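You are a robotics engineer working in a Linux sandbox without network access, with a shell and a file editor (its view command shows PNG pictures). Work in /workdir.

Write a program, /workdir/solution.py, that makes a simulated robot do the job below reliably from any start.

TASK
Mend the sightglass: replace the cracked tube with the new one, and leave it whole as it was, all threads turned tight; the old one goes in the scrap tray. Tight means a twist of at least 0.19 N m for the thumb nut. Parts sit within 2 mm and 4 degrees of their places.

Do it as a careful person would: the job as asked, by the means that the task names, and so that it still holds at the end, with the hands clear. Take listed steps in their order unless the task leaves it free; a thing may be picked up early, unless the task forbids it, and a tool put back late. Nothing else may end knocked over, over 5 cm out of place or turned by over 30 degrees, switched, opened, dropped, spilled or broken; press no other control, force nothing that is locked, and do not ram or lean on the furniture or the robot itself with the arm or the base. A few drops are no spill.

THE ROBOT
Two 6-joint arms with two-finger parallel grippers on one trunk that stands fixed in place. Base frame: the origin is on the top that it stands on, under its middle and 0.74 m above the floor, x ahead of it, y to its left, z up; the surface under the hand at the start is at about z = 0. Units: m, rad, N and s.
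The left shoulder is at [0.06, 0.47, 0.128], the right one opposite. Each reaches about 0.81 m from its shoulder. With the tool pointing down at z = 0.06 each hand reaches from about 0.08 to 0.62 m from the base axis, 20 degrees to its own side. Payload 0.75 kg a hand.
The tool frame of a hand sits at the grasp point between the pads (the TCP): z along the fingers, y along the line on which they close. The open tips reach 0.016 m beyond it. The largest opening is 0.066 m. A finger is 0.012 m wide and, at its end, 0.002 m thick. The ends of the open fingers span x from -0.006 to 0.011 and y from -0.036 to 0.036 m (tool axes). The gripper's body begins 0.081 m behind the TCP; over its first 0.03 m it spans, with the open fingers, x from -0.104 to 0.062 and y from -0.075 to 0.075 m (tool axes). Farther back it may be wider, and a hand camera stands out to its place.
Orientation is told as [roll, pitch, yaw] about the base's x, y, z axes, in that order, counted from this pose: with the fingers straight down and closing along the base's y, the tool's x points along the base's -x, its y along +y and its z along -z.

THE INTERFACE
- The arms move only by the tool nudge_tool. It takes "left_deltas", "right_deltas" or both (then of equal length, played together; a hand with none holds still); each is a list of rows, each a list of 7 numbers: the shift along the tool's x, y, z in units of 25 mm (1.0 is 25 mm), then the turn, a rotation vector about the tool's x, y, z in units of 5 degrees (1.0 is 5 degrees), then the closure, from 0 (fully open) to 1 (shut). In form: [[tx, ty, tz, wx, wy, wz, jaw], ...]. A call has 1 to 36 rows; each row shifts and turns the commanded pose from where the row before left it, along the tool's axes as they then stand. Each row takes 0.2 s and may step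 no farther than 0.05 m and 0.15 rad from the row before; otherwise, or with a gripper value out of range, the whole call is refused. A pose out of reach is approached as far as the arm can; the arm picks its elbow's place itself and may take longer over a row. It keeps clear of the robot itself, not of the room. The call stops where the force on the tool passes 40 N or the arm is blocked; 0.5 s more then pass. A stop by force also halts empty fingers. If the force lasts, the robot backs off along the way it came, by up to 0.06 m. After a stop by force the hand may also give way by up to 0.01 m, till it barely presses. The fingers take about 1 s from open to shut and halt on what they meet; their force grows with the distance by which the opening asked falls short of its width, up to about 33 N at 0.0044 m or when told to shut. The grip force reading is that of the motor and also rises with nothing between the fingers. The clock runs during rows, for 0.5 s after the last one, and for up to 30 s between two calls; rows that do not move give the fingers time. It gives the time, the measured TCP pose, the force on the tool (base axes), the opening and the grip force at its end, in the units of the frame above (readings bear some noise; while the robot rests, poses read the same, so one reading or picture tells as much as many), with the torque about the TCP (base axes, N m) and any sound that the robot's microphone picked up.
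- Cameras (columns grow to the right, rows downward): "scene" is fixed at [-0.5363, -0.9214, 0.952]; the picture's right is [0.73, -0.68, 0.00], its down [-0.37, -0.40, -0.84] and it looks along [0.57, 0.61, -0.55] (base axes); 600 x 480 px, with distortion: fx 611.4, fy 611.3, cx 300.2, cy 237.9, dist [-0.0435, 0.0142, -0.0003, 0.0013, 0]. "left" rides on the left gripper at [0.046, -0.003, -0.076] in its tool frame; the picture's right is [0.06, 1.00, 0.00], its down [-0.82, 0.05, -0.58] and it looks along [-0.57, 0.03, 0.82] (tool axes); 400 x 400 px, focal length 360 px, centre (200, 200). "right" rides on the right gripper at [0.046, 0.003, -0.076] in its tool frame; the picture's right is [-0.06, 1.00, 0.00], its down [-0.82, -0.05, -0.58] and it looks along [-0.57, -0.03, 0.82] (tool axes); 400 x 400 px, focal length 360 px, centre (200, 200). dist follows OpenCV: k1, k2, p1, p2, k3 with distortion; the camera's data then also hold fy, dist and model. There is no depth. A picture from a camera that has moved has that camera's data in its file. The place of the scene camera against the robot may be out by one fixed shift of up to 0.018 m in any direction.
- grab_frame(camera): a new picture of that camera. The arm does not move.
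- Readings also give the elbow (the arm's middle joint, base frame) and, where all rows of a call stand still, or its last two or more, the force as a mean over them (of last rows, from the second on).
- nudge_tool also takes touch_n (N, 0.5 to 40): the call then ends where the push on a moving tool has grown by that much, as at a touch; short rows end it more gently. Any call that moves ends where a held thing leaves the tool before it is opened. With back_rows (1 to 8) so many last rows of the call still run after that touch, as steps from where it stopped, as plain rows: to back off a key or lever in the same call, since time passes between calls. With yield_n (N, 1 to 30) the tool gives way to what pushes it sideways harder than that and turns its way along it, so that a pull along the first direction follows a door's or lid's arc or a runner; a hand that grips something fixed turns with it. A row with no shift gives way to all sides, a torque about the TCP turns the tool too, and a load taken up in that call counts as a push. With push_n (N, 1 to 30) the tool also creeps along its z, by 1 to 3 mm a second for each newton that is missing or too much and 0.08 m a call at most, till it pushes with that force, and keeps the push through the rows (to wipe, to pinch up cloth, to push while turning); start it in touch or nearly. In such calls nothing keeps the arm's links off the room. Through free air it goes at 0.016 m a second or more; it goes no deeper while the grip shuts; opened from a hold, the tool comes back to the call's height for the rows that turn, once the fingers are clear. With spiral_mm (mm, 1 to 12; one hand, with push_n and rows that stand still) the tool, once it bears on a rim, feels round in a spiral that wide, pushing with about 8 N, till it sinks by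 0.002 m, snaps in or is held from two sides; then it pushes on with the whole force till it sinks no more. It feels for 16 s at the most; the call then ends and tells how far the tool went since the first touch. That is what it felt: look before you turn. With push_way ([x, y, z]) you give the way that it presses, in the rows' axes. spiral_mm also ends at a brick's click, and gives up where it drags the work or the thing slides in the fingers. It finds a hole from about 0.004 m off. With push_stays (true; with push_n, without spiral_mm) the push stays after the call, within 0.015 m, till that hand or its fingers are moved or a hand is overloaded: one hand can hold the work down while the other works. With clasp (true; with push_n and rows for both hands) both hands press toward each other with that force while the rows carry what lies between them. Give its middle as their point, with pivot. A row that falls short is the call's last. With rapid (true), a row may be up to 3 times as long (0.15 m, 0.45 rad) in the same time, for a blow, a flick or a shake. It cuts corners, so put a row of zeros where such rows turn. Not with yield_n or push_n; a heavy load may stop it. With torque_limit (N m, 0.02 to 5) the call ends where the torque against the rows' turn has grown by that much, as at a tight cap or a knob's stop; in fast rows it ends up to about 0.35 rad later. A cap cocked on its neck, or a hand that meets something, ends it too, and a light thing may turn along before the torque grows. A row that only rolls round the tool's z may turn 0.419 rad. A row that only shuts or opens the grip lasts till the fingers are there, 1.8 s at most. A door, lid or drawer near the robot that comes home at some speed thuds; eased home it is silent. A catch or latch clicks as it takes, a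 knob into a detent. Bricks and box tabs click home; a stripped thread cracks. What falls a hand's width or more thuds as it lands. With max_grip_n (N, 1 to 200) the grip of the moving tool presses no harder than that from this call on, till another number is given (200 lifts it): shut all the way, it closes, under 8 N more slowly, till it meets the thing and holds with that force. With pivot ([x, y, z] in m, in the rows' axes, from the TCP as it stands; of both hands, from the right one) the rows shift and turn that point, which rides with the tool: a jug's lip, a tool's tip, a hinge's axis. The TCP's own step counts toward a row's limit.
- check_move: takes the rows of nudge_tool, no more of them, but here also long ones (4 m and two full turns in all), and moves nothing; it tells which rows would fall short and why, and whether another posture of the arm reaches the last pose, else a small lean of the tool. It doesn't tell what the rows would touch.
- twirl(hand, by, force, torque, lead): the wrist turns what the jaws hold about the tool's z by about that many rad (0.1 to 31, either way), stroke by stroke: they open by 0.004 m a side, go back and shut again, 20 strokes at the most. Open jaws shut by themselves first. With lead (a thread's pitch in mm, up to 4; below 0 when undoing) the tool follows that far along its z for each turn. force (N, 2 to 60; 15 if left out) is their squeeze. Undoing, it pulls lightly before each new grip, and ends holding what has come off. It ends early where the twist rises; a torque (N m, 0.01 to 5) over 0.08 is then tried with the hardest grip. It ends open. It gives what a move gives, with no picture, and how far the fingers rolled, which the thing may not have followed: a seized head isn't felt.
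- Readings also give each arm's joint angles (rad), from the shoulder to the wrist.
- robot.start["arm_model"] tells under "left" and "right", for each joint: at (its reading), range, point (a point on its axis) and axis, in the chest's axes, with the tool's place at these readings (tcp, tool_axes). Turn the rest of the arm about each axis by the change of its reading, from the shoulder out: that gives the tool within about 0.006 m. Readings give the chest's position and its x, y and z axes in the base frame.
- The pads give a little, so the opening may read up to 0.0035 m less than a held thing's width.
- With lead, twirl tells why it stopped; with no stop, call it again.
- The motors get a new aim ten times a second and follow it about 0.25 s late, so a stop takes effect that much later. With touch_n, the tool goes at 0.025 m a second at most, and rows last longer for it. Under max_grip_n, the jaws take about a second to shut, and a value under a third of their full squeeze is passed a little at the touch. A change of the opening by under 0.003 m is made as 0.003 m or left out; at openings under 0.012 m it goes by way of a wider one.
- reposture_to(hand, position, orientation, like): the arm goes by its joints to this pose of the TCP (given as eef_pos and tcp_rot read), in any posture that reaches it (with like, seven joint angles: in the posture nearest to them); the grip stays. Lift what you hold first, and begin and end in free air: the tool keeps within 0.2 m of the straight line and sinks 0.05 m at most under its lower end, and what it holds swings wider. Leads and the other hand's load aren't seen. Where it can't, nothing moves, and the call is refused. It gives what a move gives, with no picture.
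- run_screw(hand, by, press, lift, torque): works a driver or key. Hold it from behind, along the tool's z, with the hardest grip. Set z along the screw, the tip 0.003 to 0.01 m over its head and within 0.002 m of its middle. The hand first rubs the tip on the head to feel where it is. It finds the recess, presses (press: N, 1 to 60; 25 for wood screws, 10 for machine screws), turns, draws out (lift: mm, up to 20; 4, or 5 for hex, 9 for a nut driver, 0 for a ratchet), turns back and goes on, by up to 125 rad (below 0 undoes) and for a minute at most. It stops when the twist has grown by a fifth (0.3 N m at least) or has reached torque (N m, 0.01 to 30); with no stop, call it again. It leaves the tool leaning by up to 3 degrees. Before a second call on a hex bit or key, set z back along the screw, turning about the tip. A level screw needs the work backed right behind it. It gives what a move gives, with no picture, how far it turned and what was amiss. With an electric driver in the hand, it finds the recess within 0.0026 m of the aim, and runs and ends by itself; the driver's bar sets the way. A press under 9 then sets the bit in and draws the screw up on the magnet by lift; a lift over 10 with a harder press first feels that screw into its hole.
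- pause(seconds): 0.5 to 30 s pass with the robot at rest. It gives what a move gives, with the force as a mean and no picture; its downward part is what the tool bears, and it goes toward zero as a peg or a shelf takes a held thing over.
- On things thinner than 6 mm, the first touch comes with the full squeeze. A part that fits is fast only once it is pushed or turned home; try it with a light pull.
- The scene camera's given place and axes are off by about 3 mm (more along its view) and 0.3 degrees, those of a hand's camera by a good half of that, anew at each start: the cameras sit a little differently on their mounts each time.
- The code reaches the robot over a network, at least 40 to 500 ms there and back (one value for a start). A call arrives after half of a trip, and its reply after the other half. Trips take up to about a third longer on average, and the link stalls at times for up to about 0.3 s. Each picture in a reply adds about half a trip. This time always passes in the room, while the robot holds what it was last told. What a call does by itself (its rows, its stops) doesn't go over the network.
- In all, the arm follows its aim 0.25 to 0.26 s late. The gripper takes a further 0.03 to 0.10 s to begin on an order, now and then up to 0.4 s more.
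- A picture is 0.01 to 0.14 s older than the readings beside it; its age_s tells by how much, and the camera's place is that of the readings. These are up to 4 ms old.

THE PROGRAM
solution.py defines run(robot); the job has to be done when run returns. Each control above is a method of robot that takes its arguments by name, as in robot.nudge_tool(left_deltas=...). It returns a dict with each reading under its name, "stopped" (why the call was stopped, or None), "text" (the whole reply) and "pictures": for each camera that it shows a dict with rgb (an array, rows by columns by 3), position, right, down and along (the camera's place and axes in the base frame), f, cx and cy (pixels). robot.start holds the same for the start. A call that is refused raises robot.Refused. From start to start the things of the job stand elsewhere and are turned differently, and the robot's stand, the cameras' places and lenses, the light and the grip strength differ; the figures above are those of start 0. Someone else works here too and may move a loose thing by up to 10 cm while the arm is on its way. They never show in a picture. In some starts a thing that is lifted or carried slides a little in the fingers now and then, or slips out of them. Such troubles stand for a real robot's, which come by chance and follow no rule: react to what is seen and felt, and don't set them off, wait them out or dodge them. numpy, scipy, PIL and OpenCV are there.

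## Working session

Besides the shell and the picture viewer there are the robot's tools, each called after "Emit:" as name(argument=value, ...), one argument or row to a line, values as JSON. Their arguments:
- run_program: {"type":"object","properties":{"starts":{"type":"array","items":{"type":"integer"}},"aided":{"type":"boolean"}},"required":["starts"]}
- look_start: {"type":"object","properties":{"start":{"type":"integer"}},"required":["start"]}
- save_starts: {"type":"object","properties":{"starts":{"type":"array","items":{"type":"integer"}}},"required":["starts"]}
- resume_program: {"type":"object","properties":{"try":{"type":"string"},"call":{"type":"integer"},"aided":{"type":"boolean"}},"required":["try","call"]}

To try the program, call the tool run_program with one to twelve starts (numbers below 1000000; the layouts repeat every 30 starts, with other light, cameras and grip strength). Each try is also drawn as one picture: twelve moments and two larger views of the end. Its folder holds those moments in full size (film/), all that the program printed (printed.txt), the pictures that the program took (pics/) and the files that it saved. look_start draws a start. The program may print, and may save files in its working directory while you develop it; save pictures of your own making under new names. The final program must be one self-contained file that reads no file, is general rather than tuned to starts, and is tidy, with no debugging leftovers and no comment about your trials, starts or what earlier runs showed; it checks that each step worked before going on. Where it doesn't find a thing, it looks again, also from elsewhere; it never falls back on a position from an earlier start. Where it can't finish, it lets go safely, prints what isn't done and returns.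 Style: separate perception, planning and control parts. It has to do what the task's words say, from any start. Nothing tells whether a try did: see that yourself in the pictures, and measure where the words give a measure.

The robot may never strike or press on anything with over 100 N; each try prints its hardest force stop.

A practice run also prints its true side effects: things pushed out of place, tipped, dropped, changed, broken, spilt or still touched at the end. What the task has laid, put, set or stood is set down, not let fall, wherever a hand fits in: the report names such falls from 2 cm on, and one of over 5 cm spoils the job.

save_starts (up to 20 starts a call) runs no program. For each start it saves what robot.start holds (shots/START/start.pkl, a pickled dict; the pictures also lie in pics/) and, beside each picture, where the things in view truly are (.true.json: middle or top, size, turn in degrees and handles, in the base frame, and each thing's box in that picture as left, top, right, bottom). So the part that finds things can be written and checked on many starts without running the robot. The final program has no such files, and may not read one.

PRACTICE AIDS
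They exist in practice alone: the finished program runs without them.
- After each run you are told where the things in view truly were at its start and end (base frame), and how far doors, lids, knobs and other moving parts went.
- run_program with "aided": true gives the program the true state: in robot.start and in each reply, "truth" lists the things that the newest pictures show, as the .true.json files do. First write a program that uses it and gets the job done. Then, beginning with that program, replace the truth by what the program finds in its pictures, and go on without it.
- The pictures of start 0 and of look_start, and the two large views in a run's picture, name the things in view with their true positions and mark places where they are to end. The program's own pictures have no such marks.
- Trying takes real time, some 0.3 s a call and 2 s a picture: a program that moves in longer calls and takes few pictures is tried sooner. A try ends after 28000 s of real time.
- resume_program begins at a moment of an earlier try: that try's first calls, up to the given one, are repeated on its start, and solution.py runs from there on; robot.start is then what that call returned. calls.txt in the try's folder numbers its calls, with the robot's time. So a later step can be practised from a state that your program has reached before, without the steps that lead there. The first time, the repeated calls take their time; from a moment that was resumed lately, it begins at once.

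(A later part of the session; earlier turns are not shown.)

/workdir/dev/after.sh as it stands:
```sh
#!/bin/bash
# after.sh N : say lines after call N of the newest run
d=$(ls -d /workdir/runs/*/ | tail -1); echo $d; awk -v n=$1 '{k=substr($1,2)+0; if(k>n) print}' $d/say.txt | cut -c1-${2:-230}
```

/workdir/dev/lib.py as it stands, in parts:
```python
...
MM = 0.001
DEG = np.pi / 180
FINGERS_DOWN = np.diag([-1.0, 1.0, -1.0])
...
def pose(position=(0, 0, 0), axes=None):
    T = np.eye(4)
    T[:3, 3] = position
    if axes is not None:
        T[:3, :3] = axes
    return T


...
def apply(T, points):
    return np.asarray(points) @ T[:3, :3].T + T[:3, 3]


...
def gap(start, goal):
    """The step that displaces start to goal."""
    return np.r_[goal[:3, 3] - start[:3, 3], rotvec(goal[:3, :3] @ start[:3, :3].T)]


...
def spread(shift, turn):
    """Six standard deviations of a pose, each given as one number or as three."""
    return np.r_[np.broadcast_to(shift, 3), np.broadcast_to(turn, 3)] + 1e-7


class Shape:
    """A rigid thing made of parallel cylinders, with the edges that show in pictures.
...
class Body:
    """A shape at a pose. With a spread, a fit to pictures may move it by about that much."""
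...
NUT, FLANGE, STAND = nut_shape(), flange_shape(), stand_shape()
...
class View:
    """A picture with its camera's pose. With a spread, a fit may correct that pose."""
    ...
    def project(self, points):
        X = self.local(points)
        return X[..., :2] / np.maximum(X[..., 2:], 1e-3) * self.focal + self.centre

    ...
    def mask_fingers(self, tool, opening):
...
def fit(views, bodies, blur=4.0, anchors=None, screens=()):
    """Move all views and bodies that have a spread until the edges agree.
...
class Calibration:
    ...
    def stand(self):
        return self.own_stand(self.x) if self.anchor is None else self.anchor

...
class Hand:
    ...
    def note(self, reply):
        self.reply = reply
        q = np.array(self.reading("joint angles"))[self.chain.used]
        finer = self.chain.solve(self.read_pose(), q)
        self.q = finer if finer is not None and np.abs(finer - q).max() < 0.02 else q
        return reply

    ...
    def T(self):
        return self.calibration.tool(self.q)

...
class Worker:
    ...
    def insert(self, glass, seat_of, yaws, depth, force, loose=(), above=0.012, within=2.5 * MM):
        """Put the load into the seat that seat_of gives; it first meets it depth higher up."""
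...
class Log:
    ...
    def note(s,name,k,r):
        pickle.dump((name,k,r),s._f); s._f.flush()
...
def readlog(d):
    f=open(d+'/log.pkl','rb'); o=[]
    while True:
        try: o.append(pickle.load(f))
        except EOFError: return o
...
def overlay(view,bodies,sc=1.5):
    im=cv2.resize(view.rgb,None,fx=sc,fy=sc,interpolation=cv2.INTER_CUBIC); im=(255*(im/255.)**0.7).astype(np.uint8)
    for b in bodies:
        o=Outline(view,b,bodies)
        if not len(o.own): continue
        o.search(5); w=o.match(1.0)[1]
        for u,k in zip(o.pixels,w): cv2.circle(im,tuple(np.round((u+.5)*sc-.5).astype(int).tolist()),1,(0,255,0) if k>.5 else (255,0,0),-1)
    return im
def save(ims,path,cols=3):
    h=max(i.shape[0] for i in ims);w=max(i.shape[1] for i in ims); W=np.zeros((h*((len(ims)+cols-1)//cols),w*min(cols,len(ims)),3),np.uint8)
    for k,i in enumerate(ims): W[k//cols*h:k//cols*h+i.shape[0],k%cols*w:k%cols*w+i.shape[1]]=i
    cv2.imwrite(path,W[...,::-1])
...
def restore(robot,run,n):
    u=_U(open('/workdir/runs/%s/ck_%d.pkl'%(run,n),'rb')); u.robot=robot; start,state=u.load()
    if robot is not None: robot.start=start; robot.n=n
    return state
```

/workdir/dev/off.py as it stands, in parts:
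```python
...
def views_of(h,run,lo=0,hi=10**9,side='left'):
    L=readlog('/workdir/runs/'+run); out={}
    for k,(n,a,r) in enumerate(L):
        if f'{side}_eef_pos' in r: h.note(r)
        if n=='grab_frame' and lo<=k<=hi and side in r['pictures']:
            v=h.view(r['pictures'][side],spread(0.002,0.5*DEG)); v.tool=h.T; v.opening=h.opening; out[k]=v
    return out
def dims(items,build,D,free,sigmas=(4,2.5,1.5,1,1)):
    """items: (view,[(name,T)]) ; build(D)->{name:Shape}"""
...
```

```bash
cd /workdir && dev/after.sh 0 190 | grep -v 'find_standing b:0.[012]' | head -150
```

```text
/workdir/runs/038_start2/
[215] ===== take_tube_out
[218]   fit sight b:0.70/262 lower_s:0.15/41 cracked:0.83/101 view[-0.24  0.08 -0.21  0.07  0.    0.01] body[-0.52 -0.01  0.4   0.02  0.09  0.  ]
[225] descend  True t424 p [160.67 108.09 137.3 ] yaw-0 miss [-0.25  0.18  0.69  0.15  0.44 -0.14] w55.6 Fz-5 Tz-0.01 
[226] grasp ['cracked tube'] True t425 p [160.87 107.99 137.79] yaw-0  w43.0 Fz-0 Tz-0.05 
[228] press  True t428 p [161.38 107.69 137.37] yaw-0 miss [ 0.51 -0.3   5.58 -0.16 -0.13  0.01] w43.0 Fz13 Tz-0.08 
[231] press  True t431 p [163.6  107.18 137.82] yaw-0 miss [-1.74 -0.5   5.42 -0.08  0.26 -0.22] w43.0 Fz19 Tz0.06 
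[233] press  True t434 p [167.76 106.88 138.97] yaw-0 miss [-1.59 -0.79  5.76 -0.04  0.35 -0.13] w43.0 Fz15 Tz0.04 
[237] press  True t438 p [171.68 107.21 139.69] yaw-0 miss [-1.72 -0.46  5.87 -0.33  0.24 -0.16] w43.0 Fz16 Tz0.05 
[242] draw_out  True t444 p [171.09 108.64 154.51] yaw-1  w43.0 Fz-6 Tz0.01 
[244]   fit see_hold b:0.79/125 body[-2.86  0.43  0.2  -0.07 -1.44 -0.  ]
[244]   fit see_hold b:0.79/125 body[-2.59  0.47  0.32 -0.14 -1.1   0.  ]
[247]   fit see_hold b:0.84/124 body[-0.41  0.23 -0.78 -0.32 -1.24 -0.  ]
[247]   fit see_hold b:0.81/125 body[-0.22  0.18  0.07 -0.15 -0.24 -0.  ]
[252] descend  True t458 p [149.95 -49.72  79.71] yaw0 miss [-0.1   0.39 -1.09  0.32  0.02  0.01] w43.0 Fz-3 Tz-0.02 
[257] press  True t464 p [149.79 -52.05  76.57] yaw0 miss [-0.26 -1.94  8.77 -0.54  0.08  0.18] w43.0 Fz16 Tz0.02 
[260] release   t468 p [148.88 -50.93 105.21] yaw0  w56.0 Fz-5 Tz-0.05 
[260] set_down   t468 p [148.88 -50.93 105.21] yaw0  w56.0 Fz-5 Tz-0.05 
[262]   fit sight b:0.71/307 lower_s:0.60/82 view[ 0.06 -0.16  0.2   0.05  0.01  0.01] body[ 2.16  0.4  -1.11 -0.08  0.31 -0.  ]
[262] CHECKPOINT 262 take_tube_out
[262] ===== put_tube_in
[265]   fit find_standing b:0.70/261 body[-1.09  0.63  0.71 -0.06  0.03  0.  ]
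[265] locate ['new tube'] True t474 p [168.5  251.75 147.26] yaw-0  w65.8 Fz4 Tz0.00 
[275] descend  False t490 p [170.12 247.95  75.5 ] yaw-0 miss [ 0.87 -1.91 -0.21 -0.4  -0.34 -0.06] w57.7 Fz-3 Tz-0.04 
[276] grasp ['new tube'] True t491 p [169.31 249.35  75.39] yaw-0  w41.6 Fz-0 Tz-0.02 
[280]   fit see_hold b:0.72/328 body[-0.32  0.08 -0.6   0.17 -0.39 -0.  ]
[280]   fit see_hold b:0.72/328 body[-0.3   0.09 -0.56  0.15 -0.35  0.  ]
[280]   fit sight b:0.67/270 lower_s:0.61/47 view[-0.27 -0.34 -0.13  0.15 -0.02  0.05] body[-0.02  0.21 -0.86 -0.07  0.09  0.  ]
[287] descend  True t507 p [163.41 108.21 145.14] yaw0 miss [-0.25 -0.21 -1.08 -0.11  0.15  0.05] w41.6 Fz2 Tz0.02 
[291] press  True t512 p [164.23 107.7  143.41] yaw-0 miss [ 0.57 -0.71 11.19 -0.22 -0.03 -0.17] w41.6 Fz17 Tz0.03 
[293]   fit see_hold b:0.74/329 body[-0.45 -0.02 -0.14  0.   -0.45  0.  ]
[293]   fit see_hold b:0.74/329 body[-0.42 -0.02 -0.13 -0.   -0.41  0.  ]
[293]   fit sight b:0.69/289 lower_s:0.64/62 view[-0.23 -0.02 -0.24  0.08  0.04 -0.  ] body[ 0.67  0.13 -1.25 -0.02  0.17  0.  ]
[295] descend  True t516 p [164.97 108.12 145.62] yaw0 miss [ 0.39 -0.43 -0.63  0.01  0.28  0.15] w41.6 Fz0 Tz-0.02 
[300] press  True t522 p [165.81 106.73 143.76] yaw0 miss [ 1.23 -1.83 11.51 -0.61  0.    0.05] w41.6 Fz17 Tz0.03 
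[302]   fit see_hold b:0.74/329 body[-0.4  -0.11  0.04  0.14 -0.33  0.  ]
[302]   fit see_hold b:0.74/329 body[-0.37 -0.1   0.04  0.12 -0.3   0.  ]
[302]   fit sight b:0.67/283 lower_s:0.65/61 view[-0.39  0.02 -0.19  0.1   0.05 -0.02] body[ 0.75 -0.63 -0.83  0.01  0.1  -0.  ]
[305] descend  True t528 p [166.65 107.4  145.63] yaw-0 miss [-0.18 -0.4  -0.6  -0.01 -0.01 -0.14] w41.6 Fz4 Tz0.02 
[308] press  True t532 p [166.98 106.7  143.91] yaw0 miss [ 0.15 -1.09 11.67 -0.28 -0.15  0.05] w41.6 Fz14 Tz0.07 
[310]   fit see_hold b:0.74/329 body[-0.09 -0.01 -0.02  0.01 -0.09  0.  ]
[310]   fit see_hold b:0.74/329 body[-0.08 -0.01 -0.02  0.01 -0.08  0.  ]
[310]   fit sight b:0.66/278 lower_s:0.64/61 view[-0.31 -0.3  -0.27  0.08  0.02 -0.05] body[ 0.19 -0.29 -0.58  0.    0.02 -0.  ]
[317] descend  True t543 p [164.27 107.93 145.33] yaw0 miss [-0.03  0.06 -0.95 -0.01 -0.04  0.09] w41.6 Fz0 Tz-0.05 
[325] press  True t553 p [163.75 108.49 136.21] yaw0 miss [-0.54  0.62  3.93 -0.23 -0.07 -0.02] w41.6 Fz13 Tz0.13 
[325] insert   t553 p [163.75 108.49 136.21] yaw0  w41.6 Fz13 Tz0.13 
[328] release   t556 p [162.69 110.37 170.63] yaw-0  w57.7 Fz-7 Tz-0.02 
[328] CHECKPOINT 328 put_tube_in
[328] ===== put_seal_on
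[331]   fit find_standing b:0.49/141 body[-0.44  0.32 -0.66 -0.01 -0.01 -0.  ]
[331] locate ['upper seal'] True t561 p [-60.54 176.95  94.41] yaw-15  w65.8 Fz5 Tz0.07 
[338] descend  True t572 p [-61.7  179.48  22.66] yaw-15 miss [-0.2  -0.51  0.83 -0.33 -0.09  0.19] w22.0 Fz-6 Tz0.02 
[339] grasp ['upper seal'] True t573 p [-61.79 179.29  23.36] yaw-15  w6.6 Fz0 Tz0.03 TRUE [-0.064, 0.16] foot 0.0 tilt 178
[343]   fit see_hold b:0.77/147 body[ 0.28  0.31 -0.93  1.46 -0.5   0.  ]
[343]   fit see_hold b:0.76/147 body[ 0.33  0.39 -0.84  0.54 -0.18 -0.  ]
[343]   fit sight b:0.74/124 lower_s:0.68/34 new_tub:0.76/167 view[-0.43  0.36 -0.2   0.05 -0.04 -0.  ] body[-0.59  0.39  0.2   0.01  0.19 -0.  ]
[348] descend  True t586 p [172.4  127.66 164.09] yaw-15 miss [ 0.32 -0.31 -0.99 -0.21 -0.13 -0.02] w6.6 Fz-2 Tz-0.06 TRUE [0.172, 0.111] foot 0.139 tilt 178
[355] press  True t595 p [171.88 127.42 153.62] yaw-15 miss [-0.21 -0.56  2.54 -0.06  0.    0.04] w6.6 Fz10 Tz0.03 TRUE [0.171, 0.11] foot 0.129 tilt 178
[355] insert   t595 p [171.88 127.42 153.62] yaw-15  w6.6 Fz10 Tz0.03 TRUE [0.171, 0.11] foot 0.129 tilt 178
[358] release   t599 p [172.05 127.08 186.92] yaw-15  w21.7 Fz-6 Tz-0.01 
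[358] CHECKPOINT 358 put_seal_on
[358] ===== put_flange_on
[361]   fit find_standing b:0.73/214 body[-0.63  0.53 -1.17  0.08 -0.07 -0.  ]
[361]   fit find_standing b:0.86/222 body[ 0.06 -0.02 -0.11  0.05 -0.06 -0.73]
[361] locate ['top flange'] True t604 p [-58.53 299.06 106.51] yaw-45  w66.1 Fz5 Tz0.05 TRUE [-0.054, 0.3] foot 0.0 tilt 0
[367] descend  True t614 p [-60.27 300.34  34.32] yaw-45 miss [ 0.15  0.34 -0.4   0.13  0.06 -0.1 ] w66.1 Fz-5 Tz0.00 
[368] grasp ['top flange'] True t615 p [-59.68 300.83  34.55] yaw-45  w48.3 Fz-1 Tz-0.05 TRUE [-0.053, 0.3] foot 0.0 tilt 0
[372]   fit see_hold b:0.71/265 body[-0.26  0.13 -0.13  0.04  0.18  0.2 ]
[372]   fit see_hold b:0.70/265 body[-0.27  0.13 -0.12  0.03  0.16  0.2 ]
[372]   fit sight b:0.60/29 lower_s:0.65/6 new_tub:0.60/32 upper_s:0.61/67 view[ 0.42 -0.41  0.53  0.06 -0.02  0.05]
[375] descend  True t627 p [159.93 108.81 194.15] yaw0 miss [-0.28  0.46  0.99 -0.04 -0.14  0.03] w48.3 Fz-5 Tz0.01 TRUE [0.169, 0.111] foot 0.158 tilt 0
[395] press  True t651 p [160.98 106.17 170.88] yaw0 miss [ 0.78 -2.18  2.73 -1.13 -0.29  0.02] w47.6 Fz16 Tz0.02 TRUE [0.17, 0.109] foot 0.134 tilt 2
[395] insert   t651 p [160.98 106.17 170.88] yaw0  w47.6 Fz16 Tz0.02 TRUE [0.17, 0.109] foot 0.134 tilt 2
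[398] release   t655 p [160.89 106.79 209.2 ] yaw-0  w65.8 Fz-6 Tz0.00 
[398] CHECKPOINT 398 put_flange_on
[398] ===== put_nuts_on
[401]   fit find_standing b:0.73/55 body[ 0.12 -0.09  0.36  0.01  0.02  0.  ]
[401]   fit find_standing b:0.55/18 body[-0.03 -0.17  0.08  0.    0.   -0.  ]
[401] locate ['thumb nut'] True t659 p [ 61.91 257.9  112.82] yaw15  w65.8 Fz5 Tz0.00 TRUE [0.066, 0.261] foot 0.0 tilt 0
[407] descend  True t669 p [ 59.34 259.57  39.59] yaw15 miss [-0.13 -0.11  0.23 -0.17 -0.1  -0.04] w35.7 Fz-2 Tz0.01 
[408] grasp ['thumb nut'] True t670 p [ 59.38 259.19  39.56] yaw15  w24.1 Fz1 Tz-0.03 TRUE [0.067, 0.26] foot 0.0 tilt 0
[412]   fit see_hold b:0.66/61 body[-1.52  0.02  2.35  0.36  0.94 -0.  ]
[412]   fit see_hold b:0.61/62 body[-0.64 -0.    0.47  0.13 -0.17  0.  ]
[412]   fit sight lower_s:0.06/8 new_tub:0.61/27 upper_s:0.70/7 top_fla:0.74/106 view[-0.07  0.64 -1.35  0.09  0.01 -0.02]
[416] descend  True t682 p [203.08 106.11 204.92] yaw30 miss [-0.07  0.05 -0.91  0.16 -0.07  0.01] w24.1 Fz4 Tz-0.03 TRUE [0.213, 0.109] foot 0.164 tilt 1
[426] press  True t694 p [204.33 107.03 192.01] yaw30 miss [ 1.17  0.97  0.17  0.23 -0.17  0.09] w24.1 Fz14 Tz0.01 TRUE [0.214, 0.11] foot 0.152 tilt 0
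[426] insert   t694 p [204.33 107.03 192.01] yaw30  w24.1 Fz14 Tz0.01 TRUE [0.214, 0.11] foot 0.152 tilt 0
[454] twist  False t776 p [205.82 107.26 187.51] yaw116  w24.5 Fz0 Tz0.06 
[465] twist  False t791 p [205.09 107.17 191.24] yaw49  w24.5 Fz7 Tz0.10 
[476] twist  False t803 p [204.41 106.67 191.02] yaw47  w24.5 Fz3 Tz0.13 
[487] twist  False t816 p [205.   107.2  189.55] yaw44  w24.1 Fz-0 Tz0.11 
[494] twist  True t824 p [205.31 107.25 189.64] yaw74  w24.5 Fz2 Tz0.44 
[494] screw ['thumb nut'] 7.647014536698893 t824 p [205.31 107.25 189.64] yaw74  w24.5 Fz2 Tz0.44 TRUE [0.214, 0.11] foot 0.144 tilt 0
[500]   fit find_standing b:0.75/55 body[-0.08  0.93 -0.08 -0.02  0.02 -0.  ]
[500]   fit find_standing  body[ 0.  0.  0.  0. -0.  0.]
[500] locate ['thumb nut'] True t831 p [ 11.93 198.33 113.48] yaw45  w65.5 Fz3 Tz-0.02 TRUE [0.016, 0.2] foot 0.0 tilt 0
[505] descend  True t840 p [  8.72 199.79  38.05] yaw45 miss [-0.28  0.14 -0.86  0.27 -0.02  0.15] w35.3 Fz4 Tz0.04 
[506] grasp ['thumb nut'] True t841 p [  8.82 199.89  37.65] yaw45  w24.5 Fz9 Tz0.04 TRUE [0.016, 0.2] foot 0.0 tilt 0
[510]   fit see_hold b:0.73/62 body[ 0.47  0.08  0.9   0.14  2.21 -0.  ]
[510]   fit see_hold b:0.70/62 body[-0.63  0.15  0.86  0.04  0.27 -0.  ]
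[510]   fit sight b:0.69/21 lower_s:0.58/12 new_tub:0.64/44 upper_s:0.00/7 top_fla:0.25/102 thumb_n:0.56/12 view[ 0.24 -0.26  0.69  0.02  0.08  0.04]
[513] descend  True t851 p [139.11 145.29 200.84] yaw60 miss [ 0.24 -0.43 -0.06 -0.1  -0.06 -0.03] w24.5 Fz3 Tz0.02 TRUE [0.148, 0.148] foot 0.162 tilt 0
[521] press  True t861 p [139.63 145.98 190.28] yaw60 miss [ 0.76  0.27  3.37 -0.13  0.27  0.22] w24.5 Fz14 Tz0.03 TRUE [0.148, 0.148] foot 0.152 tilt 0
[521] insert   t861 p [139.63 145.98 190.28] yaw60  w24.5 Fz14 Tz0.03 TRUE [0.148, 0.148] foot 0.152 tilt 0
[533] twist  False t874 p [138.02 146.74 187.76] yaw-22  w24.5 Fz4 Tz0.14 
[545] twist  False t888 p [138.52 146.16 189.98] yaw6  w24.5 Fz0 Tz0.13 
[572] twist  False t916 p [140.9  146.33 188.58] yaw7  w24.5 Fz0 Tz0.27 
[597] twist  True t943 p [136.77 145.32 188.75] yaw17  w24.5 Fz1 Tz0.38 
[597] screw ['thumb nut'] 0.8953274728376583 t943 p [136.77 145.32 188.75] yaw17  w24.5 Fz1 Tz0.38 TRUE [0.148, 0.148] foot 0.151 tilt 0
[603]   fit find_standing b:0.73/57 body[-0.58  0.06  0.59 -0.01  0.01 -0.  ]
[603] locate ['thumb nut'] True t950 p [229.71 305.36 109.34] yaw45  w65.5 Fz4 Tz0.03 TRUE [0.236, 0.312] foot 0.0 tilt 0
[611] descend  True t963 p [229.18 309.75  39.53] yaw45 miss [ 0.13  0.1  -0.06  0.15 -0.21  0.04] w35.3 Fz-1 Tz-0.02 
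[612] grasp ['thumb nut'] True t964 p [228.99 309.33  39.84] yaw45  w24.5 Fz1 Tz0.02 TRUE [0.236, 0.312] foot 0.0 tilt 0
[616]   fit see_hold b:0.69/63 body[ 0.58  0.04 -0.24  0.07  2.7  -0.  ]
[616]   fit see_hold b:0.65/63 body[-1.02  0.13  0.22 -0.02  0.37  0.  ]
[616]   fit sight b:0.65/77 top_fla:0.47/152 thumb_n:0.58/52 thumb_n:0.31/28 view[-0.99 -0.79  1.53  0.14 -0.11  0.01]
[624] descend  False t983 p [139.72  71.02 200.48] yaw15 miss [1.36 0.93 0.15 0.35 0.05 0.23] w24.5 Fz2 Tz0.01 TRUE [0.15, 0.073] foot 0.161 tilt 3
[626] press  True t985 p [139.17  70.37 199.35] yaw15 miss [ 0.8   0.27 13.03 -0.42 -0.52  0.03] w24.5 Fz17 Tz0.02 TRUE [0.15, 0.073] foot 0.16 tilt 3
[628]   fit see_hold b:0.64/63 body[-1.63  0.05  1.06 -0.   -1.59 -0.  ]
[628]   fit see_hold b:0.64/64 body[-0.02 -0.02 -0.03 -0.   -0.02 -0.  ]
[628]   fit sight b:0.67/70 top_fla:0.42/151 thumb_n:0.58/66 thumb_n:0.30/21 view[-0.86 -0.89  1.67  0.14 -0.11  0.04]
[632] descend  True t992 p [138.05  70.54 199.15] yaw15 miss [-0.2   0.32 -1.    0.14 -0.04 -0.17] w24.5 Fz-1 Tz-0.01 TRUE [0.149, 0.073] foot 0.16 tilt 3
[640] press  True t1002 p [137.99  70.3  190.72] yaw15 miss [-0.26  0.08  4.57 -0.42 -0.   -0.02] w24.5 Fz18 Tz0.04 TRUE [0.148, 0.072] foot 0.152 tilt 0
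[640] insert   t1002 p [137.99  70.3  190.72] yaw15  w24.5 Fz18 Tz0.04 TRUE [0.148, 0.072] foot 0.152 tilt 0
[652] twist  False t1018 p [138.34  70.48 188.88] yaw-146  w24.1 Fz-2 Tz0.13 
[677] twist  False t1046 p [138.49  70.22 188.47] yaw2  w24.5 Fz7 Tz0.29 
[682] twist  True t1052 p [139.41  70.57 188.57] yaw70  w24.5 Fz0 Tz0.36 
[682] screw ['thumb nut'] 0.8663624567570248 t1052 p [139.41  70.57 188.57] yaw70  w24.5 Fz0 Tz0.36 TRUE [0.148, 0.072] foot 0.151 tilt 0
[685] CHECKPOINT 685 put_nuts_on
[685] ===== scrap_tube
[685] CHECKPOINT 685 scrap_tube
```

```bash
cd /workdir && cat > /tmp/a.py <<'E'
import sys,glob; sys.path.insert(0,'dev')
from lib import *
L=readlog('runs/038_start2'); o=[]
def g(p,s): return (255*(cv2.resize(p,None,fx=s,fy=s,interpolation=cv2.INTER_CUBIC)/255.)**.6).astype(np.uint8)
for n in (262,280,293): o.append(g(L[n-215][2]['pictures']['left']['rgb'][:160,120:280],3))
for n in (412,510,616): o.append(g(L[n-215][2]['pictures']['left']['rgb'][40:200,120:280],3))
save(o,'/tmp/m.jpg',3)
E
python3 /tmp/a.py
```

```text
(no output)
```

View /tmp/m.jpg

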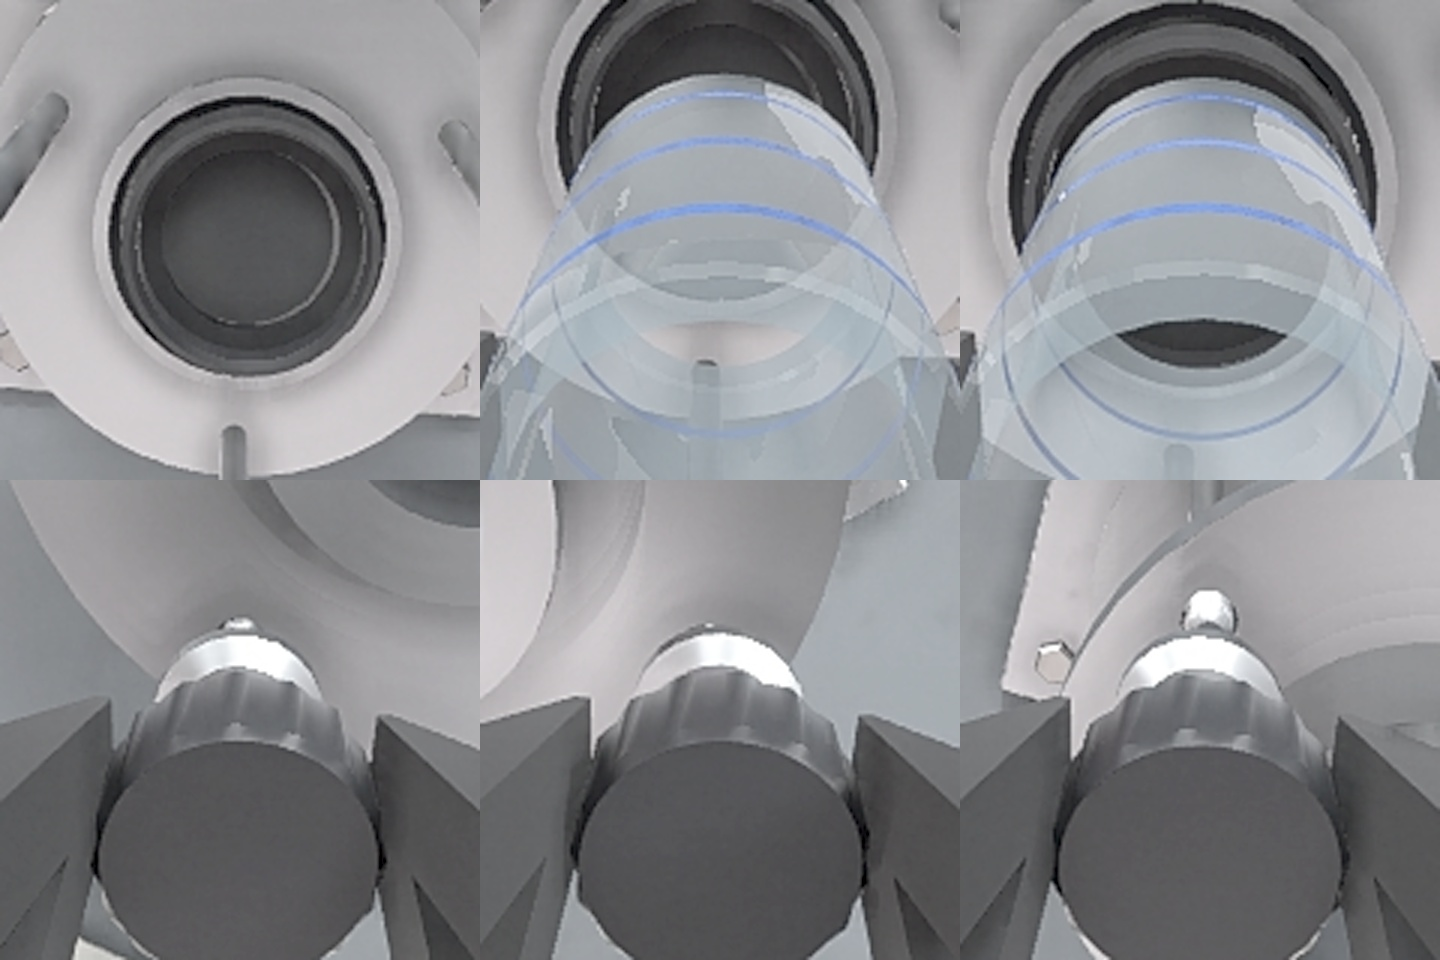

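```bash
cd /workdir && cat dev/off.py; cat > /tmp/a.py <<'E'
import sys,glob; sys.path.insert(0,'dev')
from lib import *
L=readlog('runs/038_start2'); job,_=restore(None,'038_start2',398); w=job.left; h=w.hand
ims=[]
for n,sh in ((401,None),(412,1),(510,1),(616,1)):
    h.note(L[n-216][2]); pic=L[n-215][2]['pictures']['left']
    if sh:
        view=View(pic,h.calibration.mount); view.mask_fingers(np.eye(4),h.opening)
        b=Body(NUT,pose((0,0,.039),FINGERS_DOWN),spread((2*MM,1*MM,2*MM),0))
    else:
        view=h.view(pic); b=Body(NUT,job.glass.nuts[0].T,spread((2*MM,2*MM,.1*MM),0))
    fit([view],[b],5.); print(b.T[:3,3]*1e3,b.support)
    c=view.project(apply(b.T,(0,0,.022))).astype(int); S=5 if sh else 9; R=400//S
    im=overlay(view,[b],S); ims.append(im[max(0,c[1]-R)*S:(c[1]+R)*S,(c[0]-R)*S:(c[0]+R)*S])
save(ims,'/tmp/m.jpg',2)
E
python3 /tmp/a.py
```

```text
import sys; sys.path.insert(0,'/workdir/dev')
from lib import *
def views_of(h,run,lo=0,hi=10**9,side='left'):
    L=readlog('/workdir/runs/'+run); out={}
    for k,(n,a,r) in enumerate(L):
        if f'{side}_eef_pos' in r: h.note(r)
        if n=='grab_frame' and lo<=k<=hi and side in r['pictures']:
            v=h.view(r['pictures'][side],spread(0.002,0.5*DEG)); v.tool=h.T; v.opening=h.opening; out[k]=v
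    return out
def dims(items,build,D,free,sigmas=(4,2.5,1.5,1,1)):
    """items: (view,[(name,T)]) ; build(D)->{name:Shape}"""
    D=dict(D)
    for s in sigmas:
        sh=build(D); J=[];R=[];W=[]
        shs=[build({**D,k:D[k]+1e-7}) for k in free]
        for v,bl in items:
            B=[Body(sh[n],T) for n,T in bl]
            if v.spread is not None and s<=2.5: fit([v],B,1.0)
            for b,(n,T) in zip(B,bl):
                o=Outline(v,b,B)
                if not len(o.own): continue
                o.search(int(3*s)+2); miss,trust,slope,pts=o.match(s)
                eye=apply(inverse(T),v.T[:3,3]); step=np.clip(5.0*np.linalg.norm(T[:3,3]-v.T[:3,3])/v.focal[0],0.8*MM,8*MM)
                own=b.shape.edges(eye,step)[0]; idx=[np.abs(own-p).sum(1).argmin() for p in o.own]
                cols=[]
                for s2 in shs:
                    e=s2[n].edges(eye,step)[0]
                    cols.append((((e-own)[idx]/1e-7)@T[:3,:3].T*slope).sum(1) if len(e)==len(own) else 0*miss)
                J.append(np.array(cols).T);R.append(miss);W.append(trust)
        J,R,W=map(np.concatenate,(J,R,W)); H=J.T@(J*W[:,None])+np.eye(len(free))*1e5
        d=np.linalg.solve(H,J.T@(W*R))
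        for k,x in zip(free,d): D[k]+=x
    print({k:round(D[k]*1e3,2) for k in free},'sd',np.sqrt(np.diag(np.linalg.inv(H)))*1e3,'rms',np.sqrt((W*R*R).sum()/W.sum()),W.mean())
    return D
[ 59.59 259.71   0.  ] 0.766515903840609
[-1.53  0.16 40.62] 0.6435731714457431
[-0.53  0.1  38.66] 0.6566290785103824
[-1.22  0.07 39.28] 0.6137847509117371
```

View /tmp/m.jpg

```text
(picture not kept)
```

```bash
cd /workdir && cat > /tmp/a.py <<'E'
import sys; sys.path.insert(0,'dev')
from off import *
job,_=restore(None,'028_start2',19); h=job.left.hand; g=job.glass
V=views_of(h,'028_start2',0,115)
def build(D):
    r=D['r']
    N=Shape([(0,0,0,.0122,D['zn'],.0352),(0,0,0,.0115,.035,D['zt']),(0,0,0,.0068,0,D['zn']),(0,0,0,.009,0,.002)],
        [(0,0,D['rt'],D['zt'],1),(0,0,D['rn'],D['zn'],1),(0,0,D['rf'],D['zf'],0)],[(0,0,r,.024,.035,1),(0,0,D['rs'],.006,.023,0)])
    return dict(n=N,f=FLANGE,s=STAND)
items=[]
for k,v in V.items():
    if k in (2,4,6,8,10,12,21,66,115):
        nuts=g.nuts[{66:1,115:2}.get(k,0):]
        items.append((v,[('s',g.stand.T),('f',g.flange.T)]+[('n',n.T) for n in nuts]))
D=dict(r=.0124,rt=.0119,zt=.036,rn=.0124,zn=.023,rf=.009,zf=.002,rs=.0068)
D=dims(items,build,D,['r','rt','zt','rn','zn','rf','zf','rs'],(2.5,1.5,1,1))
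# in-hand pictures
L=readlog('runs/028_start2'); L2=readlog('runs/038_start2')
P=[(L[n][2]['pictures']['left']) for n in (53,103,148)]+[L2[n-215][2]['pictures']['left'] for n in (412,510,616)]
for name,E in (('fit',D),('guess',dict(D,rt=.0117,zt=.036,rn=.0125,zn=.0225,rf=.009,zf=.002))):
  for pic in P:
    view=View(pic,h.calibration.mount); view.mask_fingers(np.eye(4),.0245); T=pose((0,0,.039),FINGERS_DOWN)
    b=Body(build(E)['n'],T,spread((4*MM,1*MM,4*MM),(1*DEG,8*DEG,0))); fit([view],[b],8.)
    c=Body(build(E)['n'],T,spread((2*MM,1*MM,2*MM),0)); fit([view],[c],5.)
    print(name,gap(T,b.T)*np.r_[[1e3]*3,[1/DEG]*3],round(b.support,2),gap(T,c.T)[:3]*1e3,round(c.support,2))
E
python3 /tmp/a.py
```

```text
{'r': np.float64(12.54), 'rt': np.float64(12.51), 'zt': np.float64(35.61), 'rn': np.float64(12.26), 'zn': np.float64(23.11), 'rf': np.float64(9.54), 'zf': np.float64(3.74), 'rs': np.float64(7.5)} sd [0.04 0.02 0.07 0.04 0.13 0.06 0.21 0.23] rms 0.6085138097514428 0.7372957316516134
fit [-0.25  0.31 -1.43 -0.17  2.09  0.  ] 0.71 [ 0.14  0.17 -3.04] 0.64
fit [ 0.28  0.08 -0.82  0.13  1.96 -0.  ] 0.67 [ 0.62  0.08 -2.34] 0.62
fit [-0.78  0.25 -0.18 -0.12  1.97 -0.  ] 0.64 [-0.37  0.17 -1.76] 0.59
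fit [-1.22  0.07  2.33  0.17  1.93 -0.  ] 0.67 [-0.7   0.09  0.53] 0.59
fit [-0.43 -0.07  0.56  0.53  2.01  0.  ] 0.68 [ 0.05  0.04 -1.19] 0.63
fit [-0.89  0.08  0.92  0.12  2.   -0.  ] 0.66 [-0.56  0.03 -0.63] 0.58
guess [ 0.61  0.13 -4.72 -0.15 -0.15 -0.  ] 0.77 [ 0.44  0.09 -4.29] 0.75
guess [ 1.05  0.02 -4.01  0.   -0.22  0.  ] 0.76 [ 1.02  0.05 -3.72] 0.76
guess [ 0.1   0.22 -3.47 -0.24 -0.18 -0.  ] 0.72 [ 0.04  0.14 -3.21] 0.71
guess [-0.3  -0.   -1.14  0.12 -0.25 -0.  ] 0.75 [-0.26  0.05 -0.99] 0.76
guess [ 0.35 -0.07 -2.65  0.3  -0.18 -0.  ] 0.78 [ 0.34  0.07 -2.44] 0.77
guess [-0.13  0.14 -2.27 -0.15 -0.15  0.  ] 0.74 [-0.14  0.07 -2.1 ] 0.74
```

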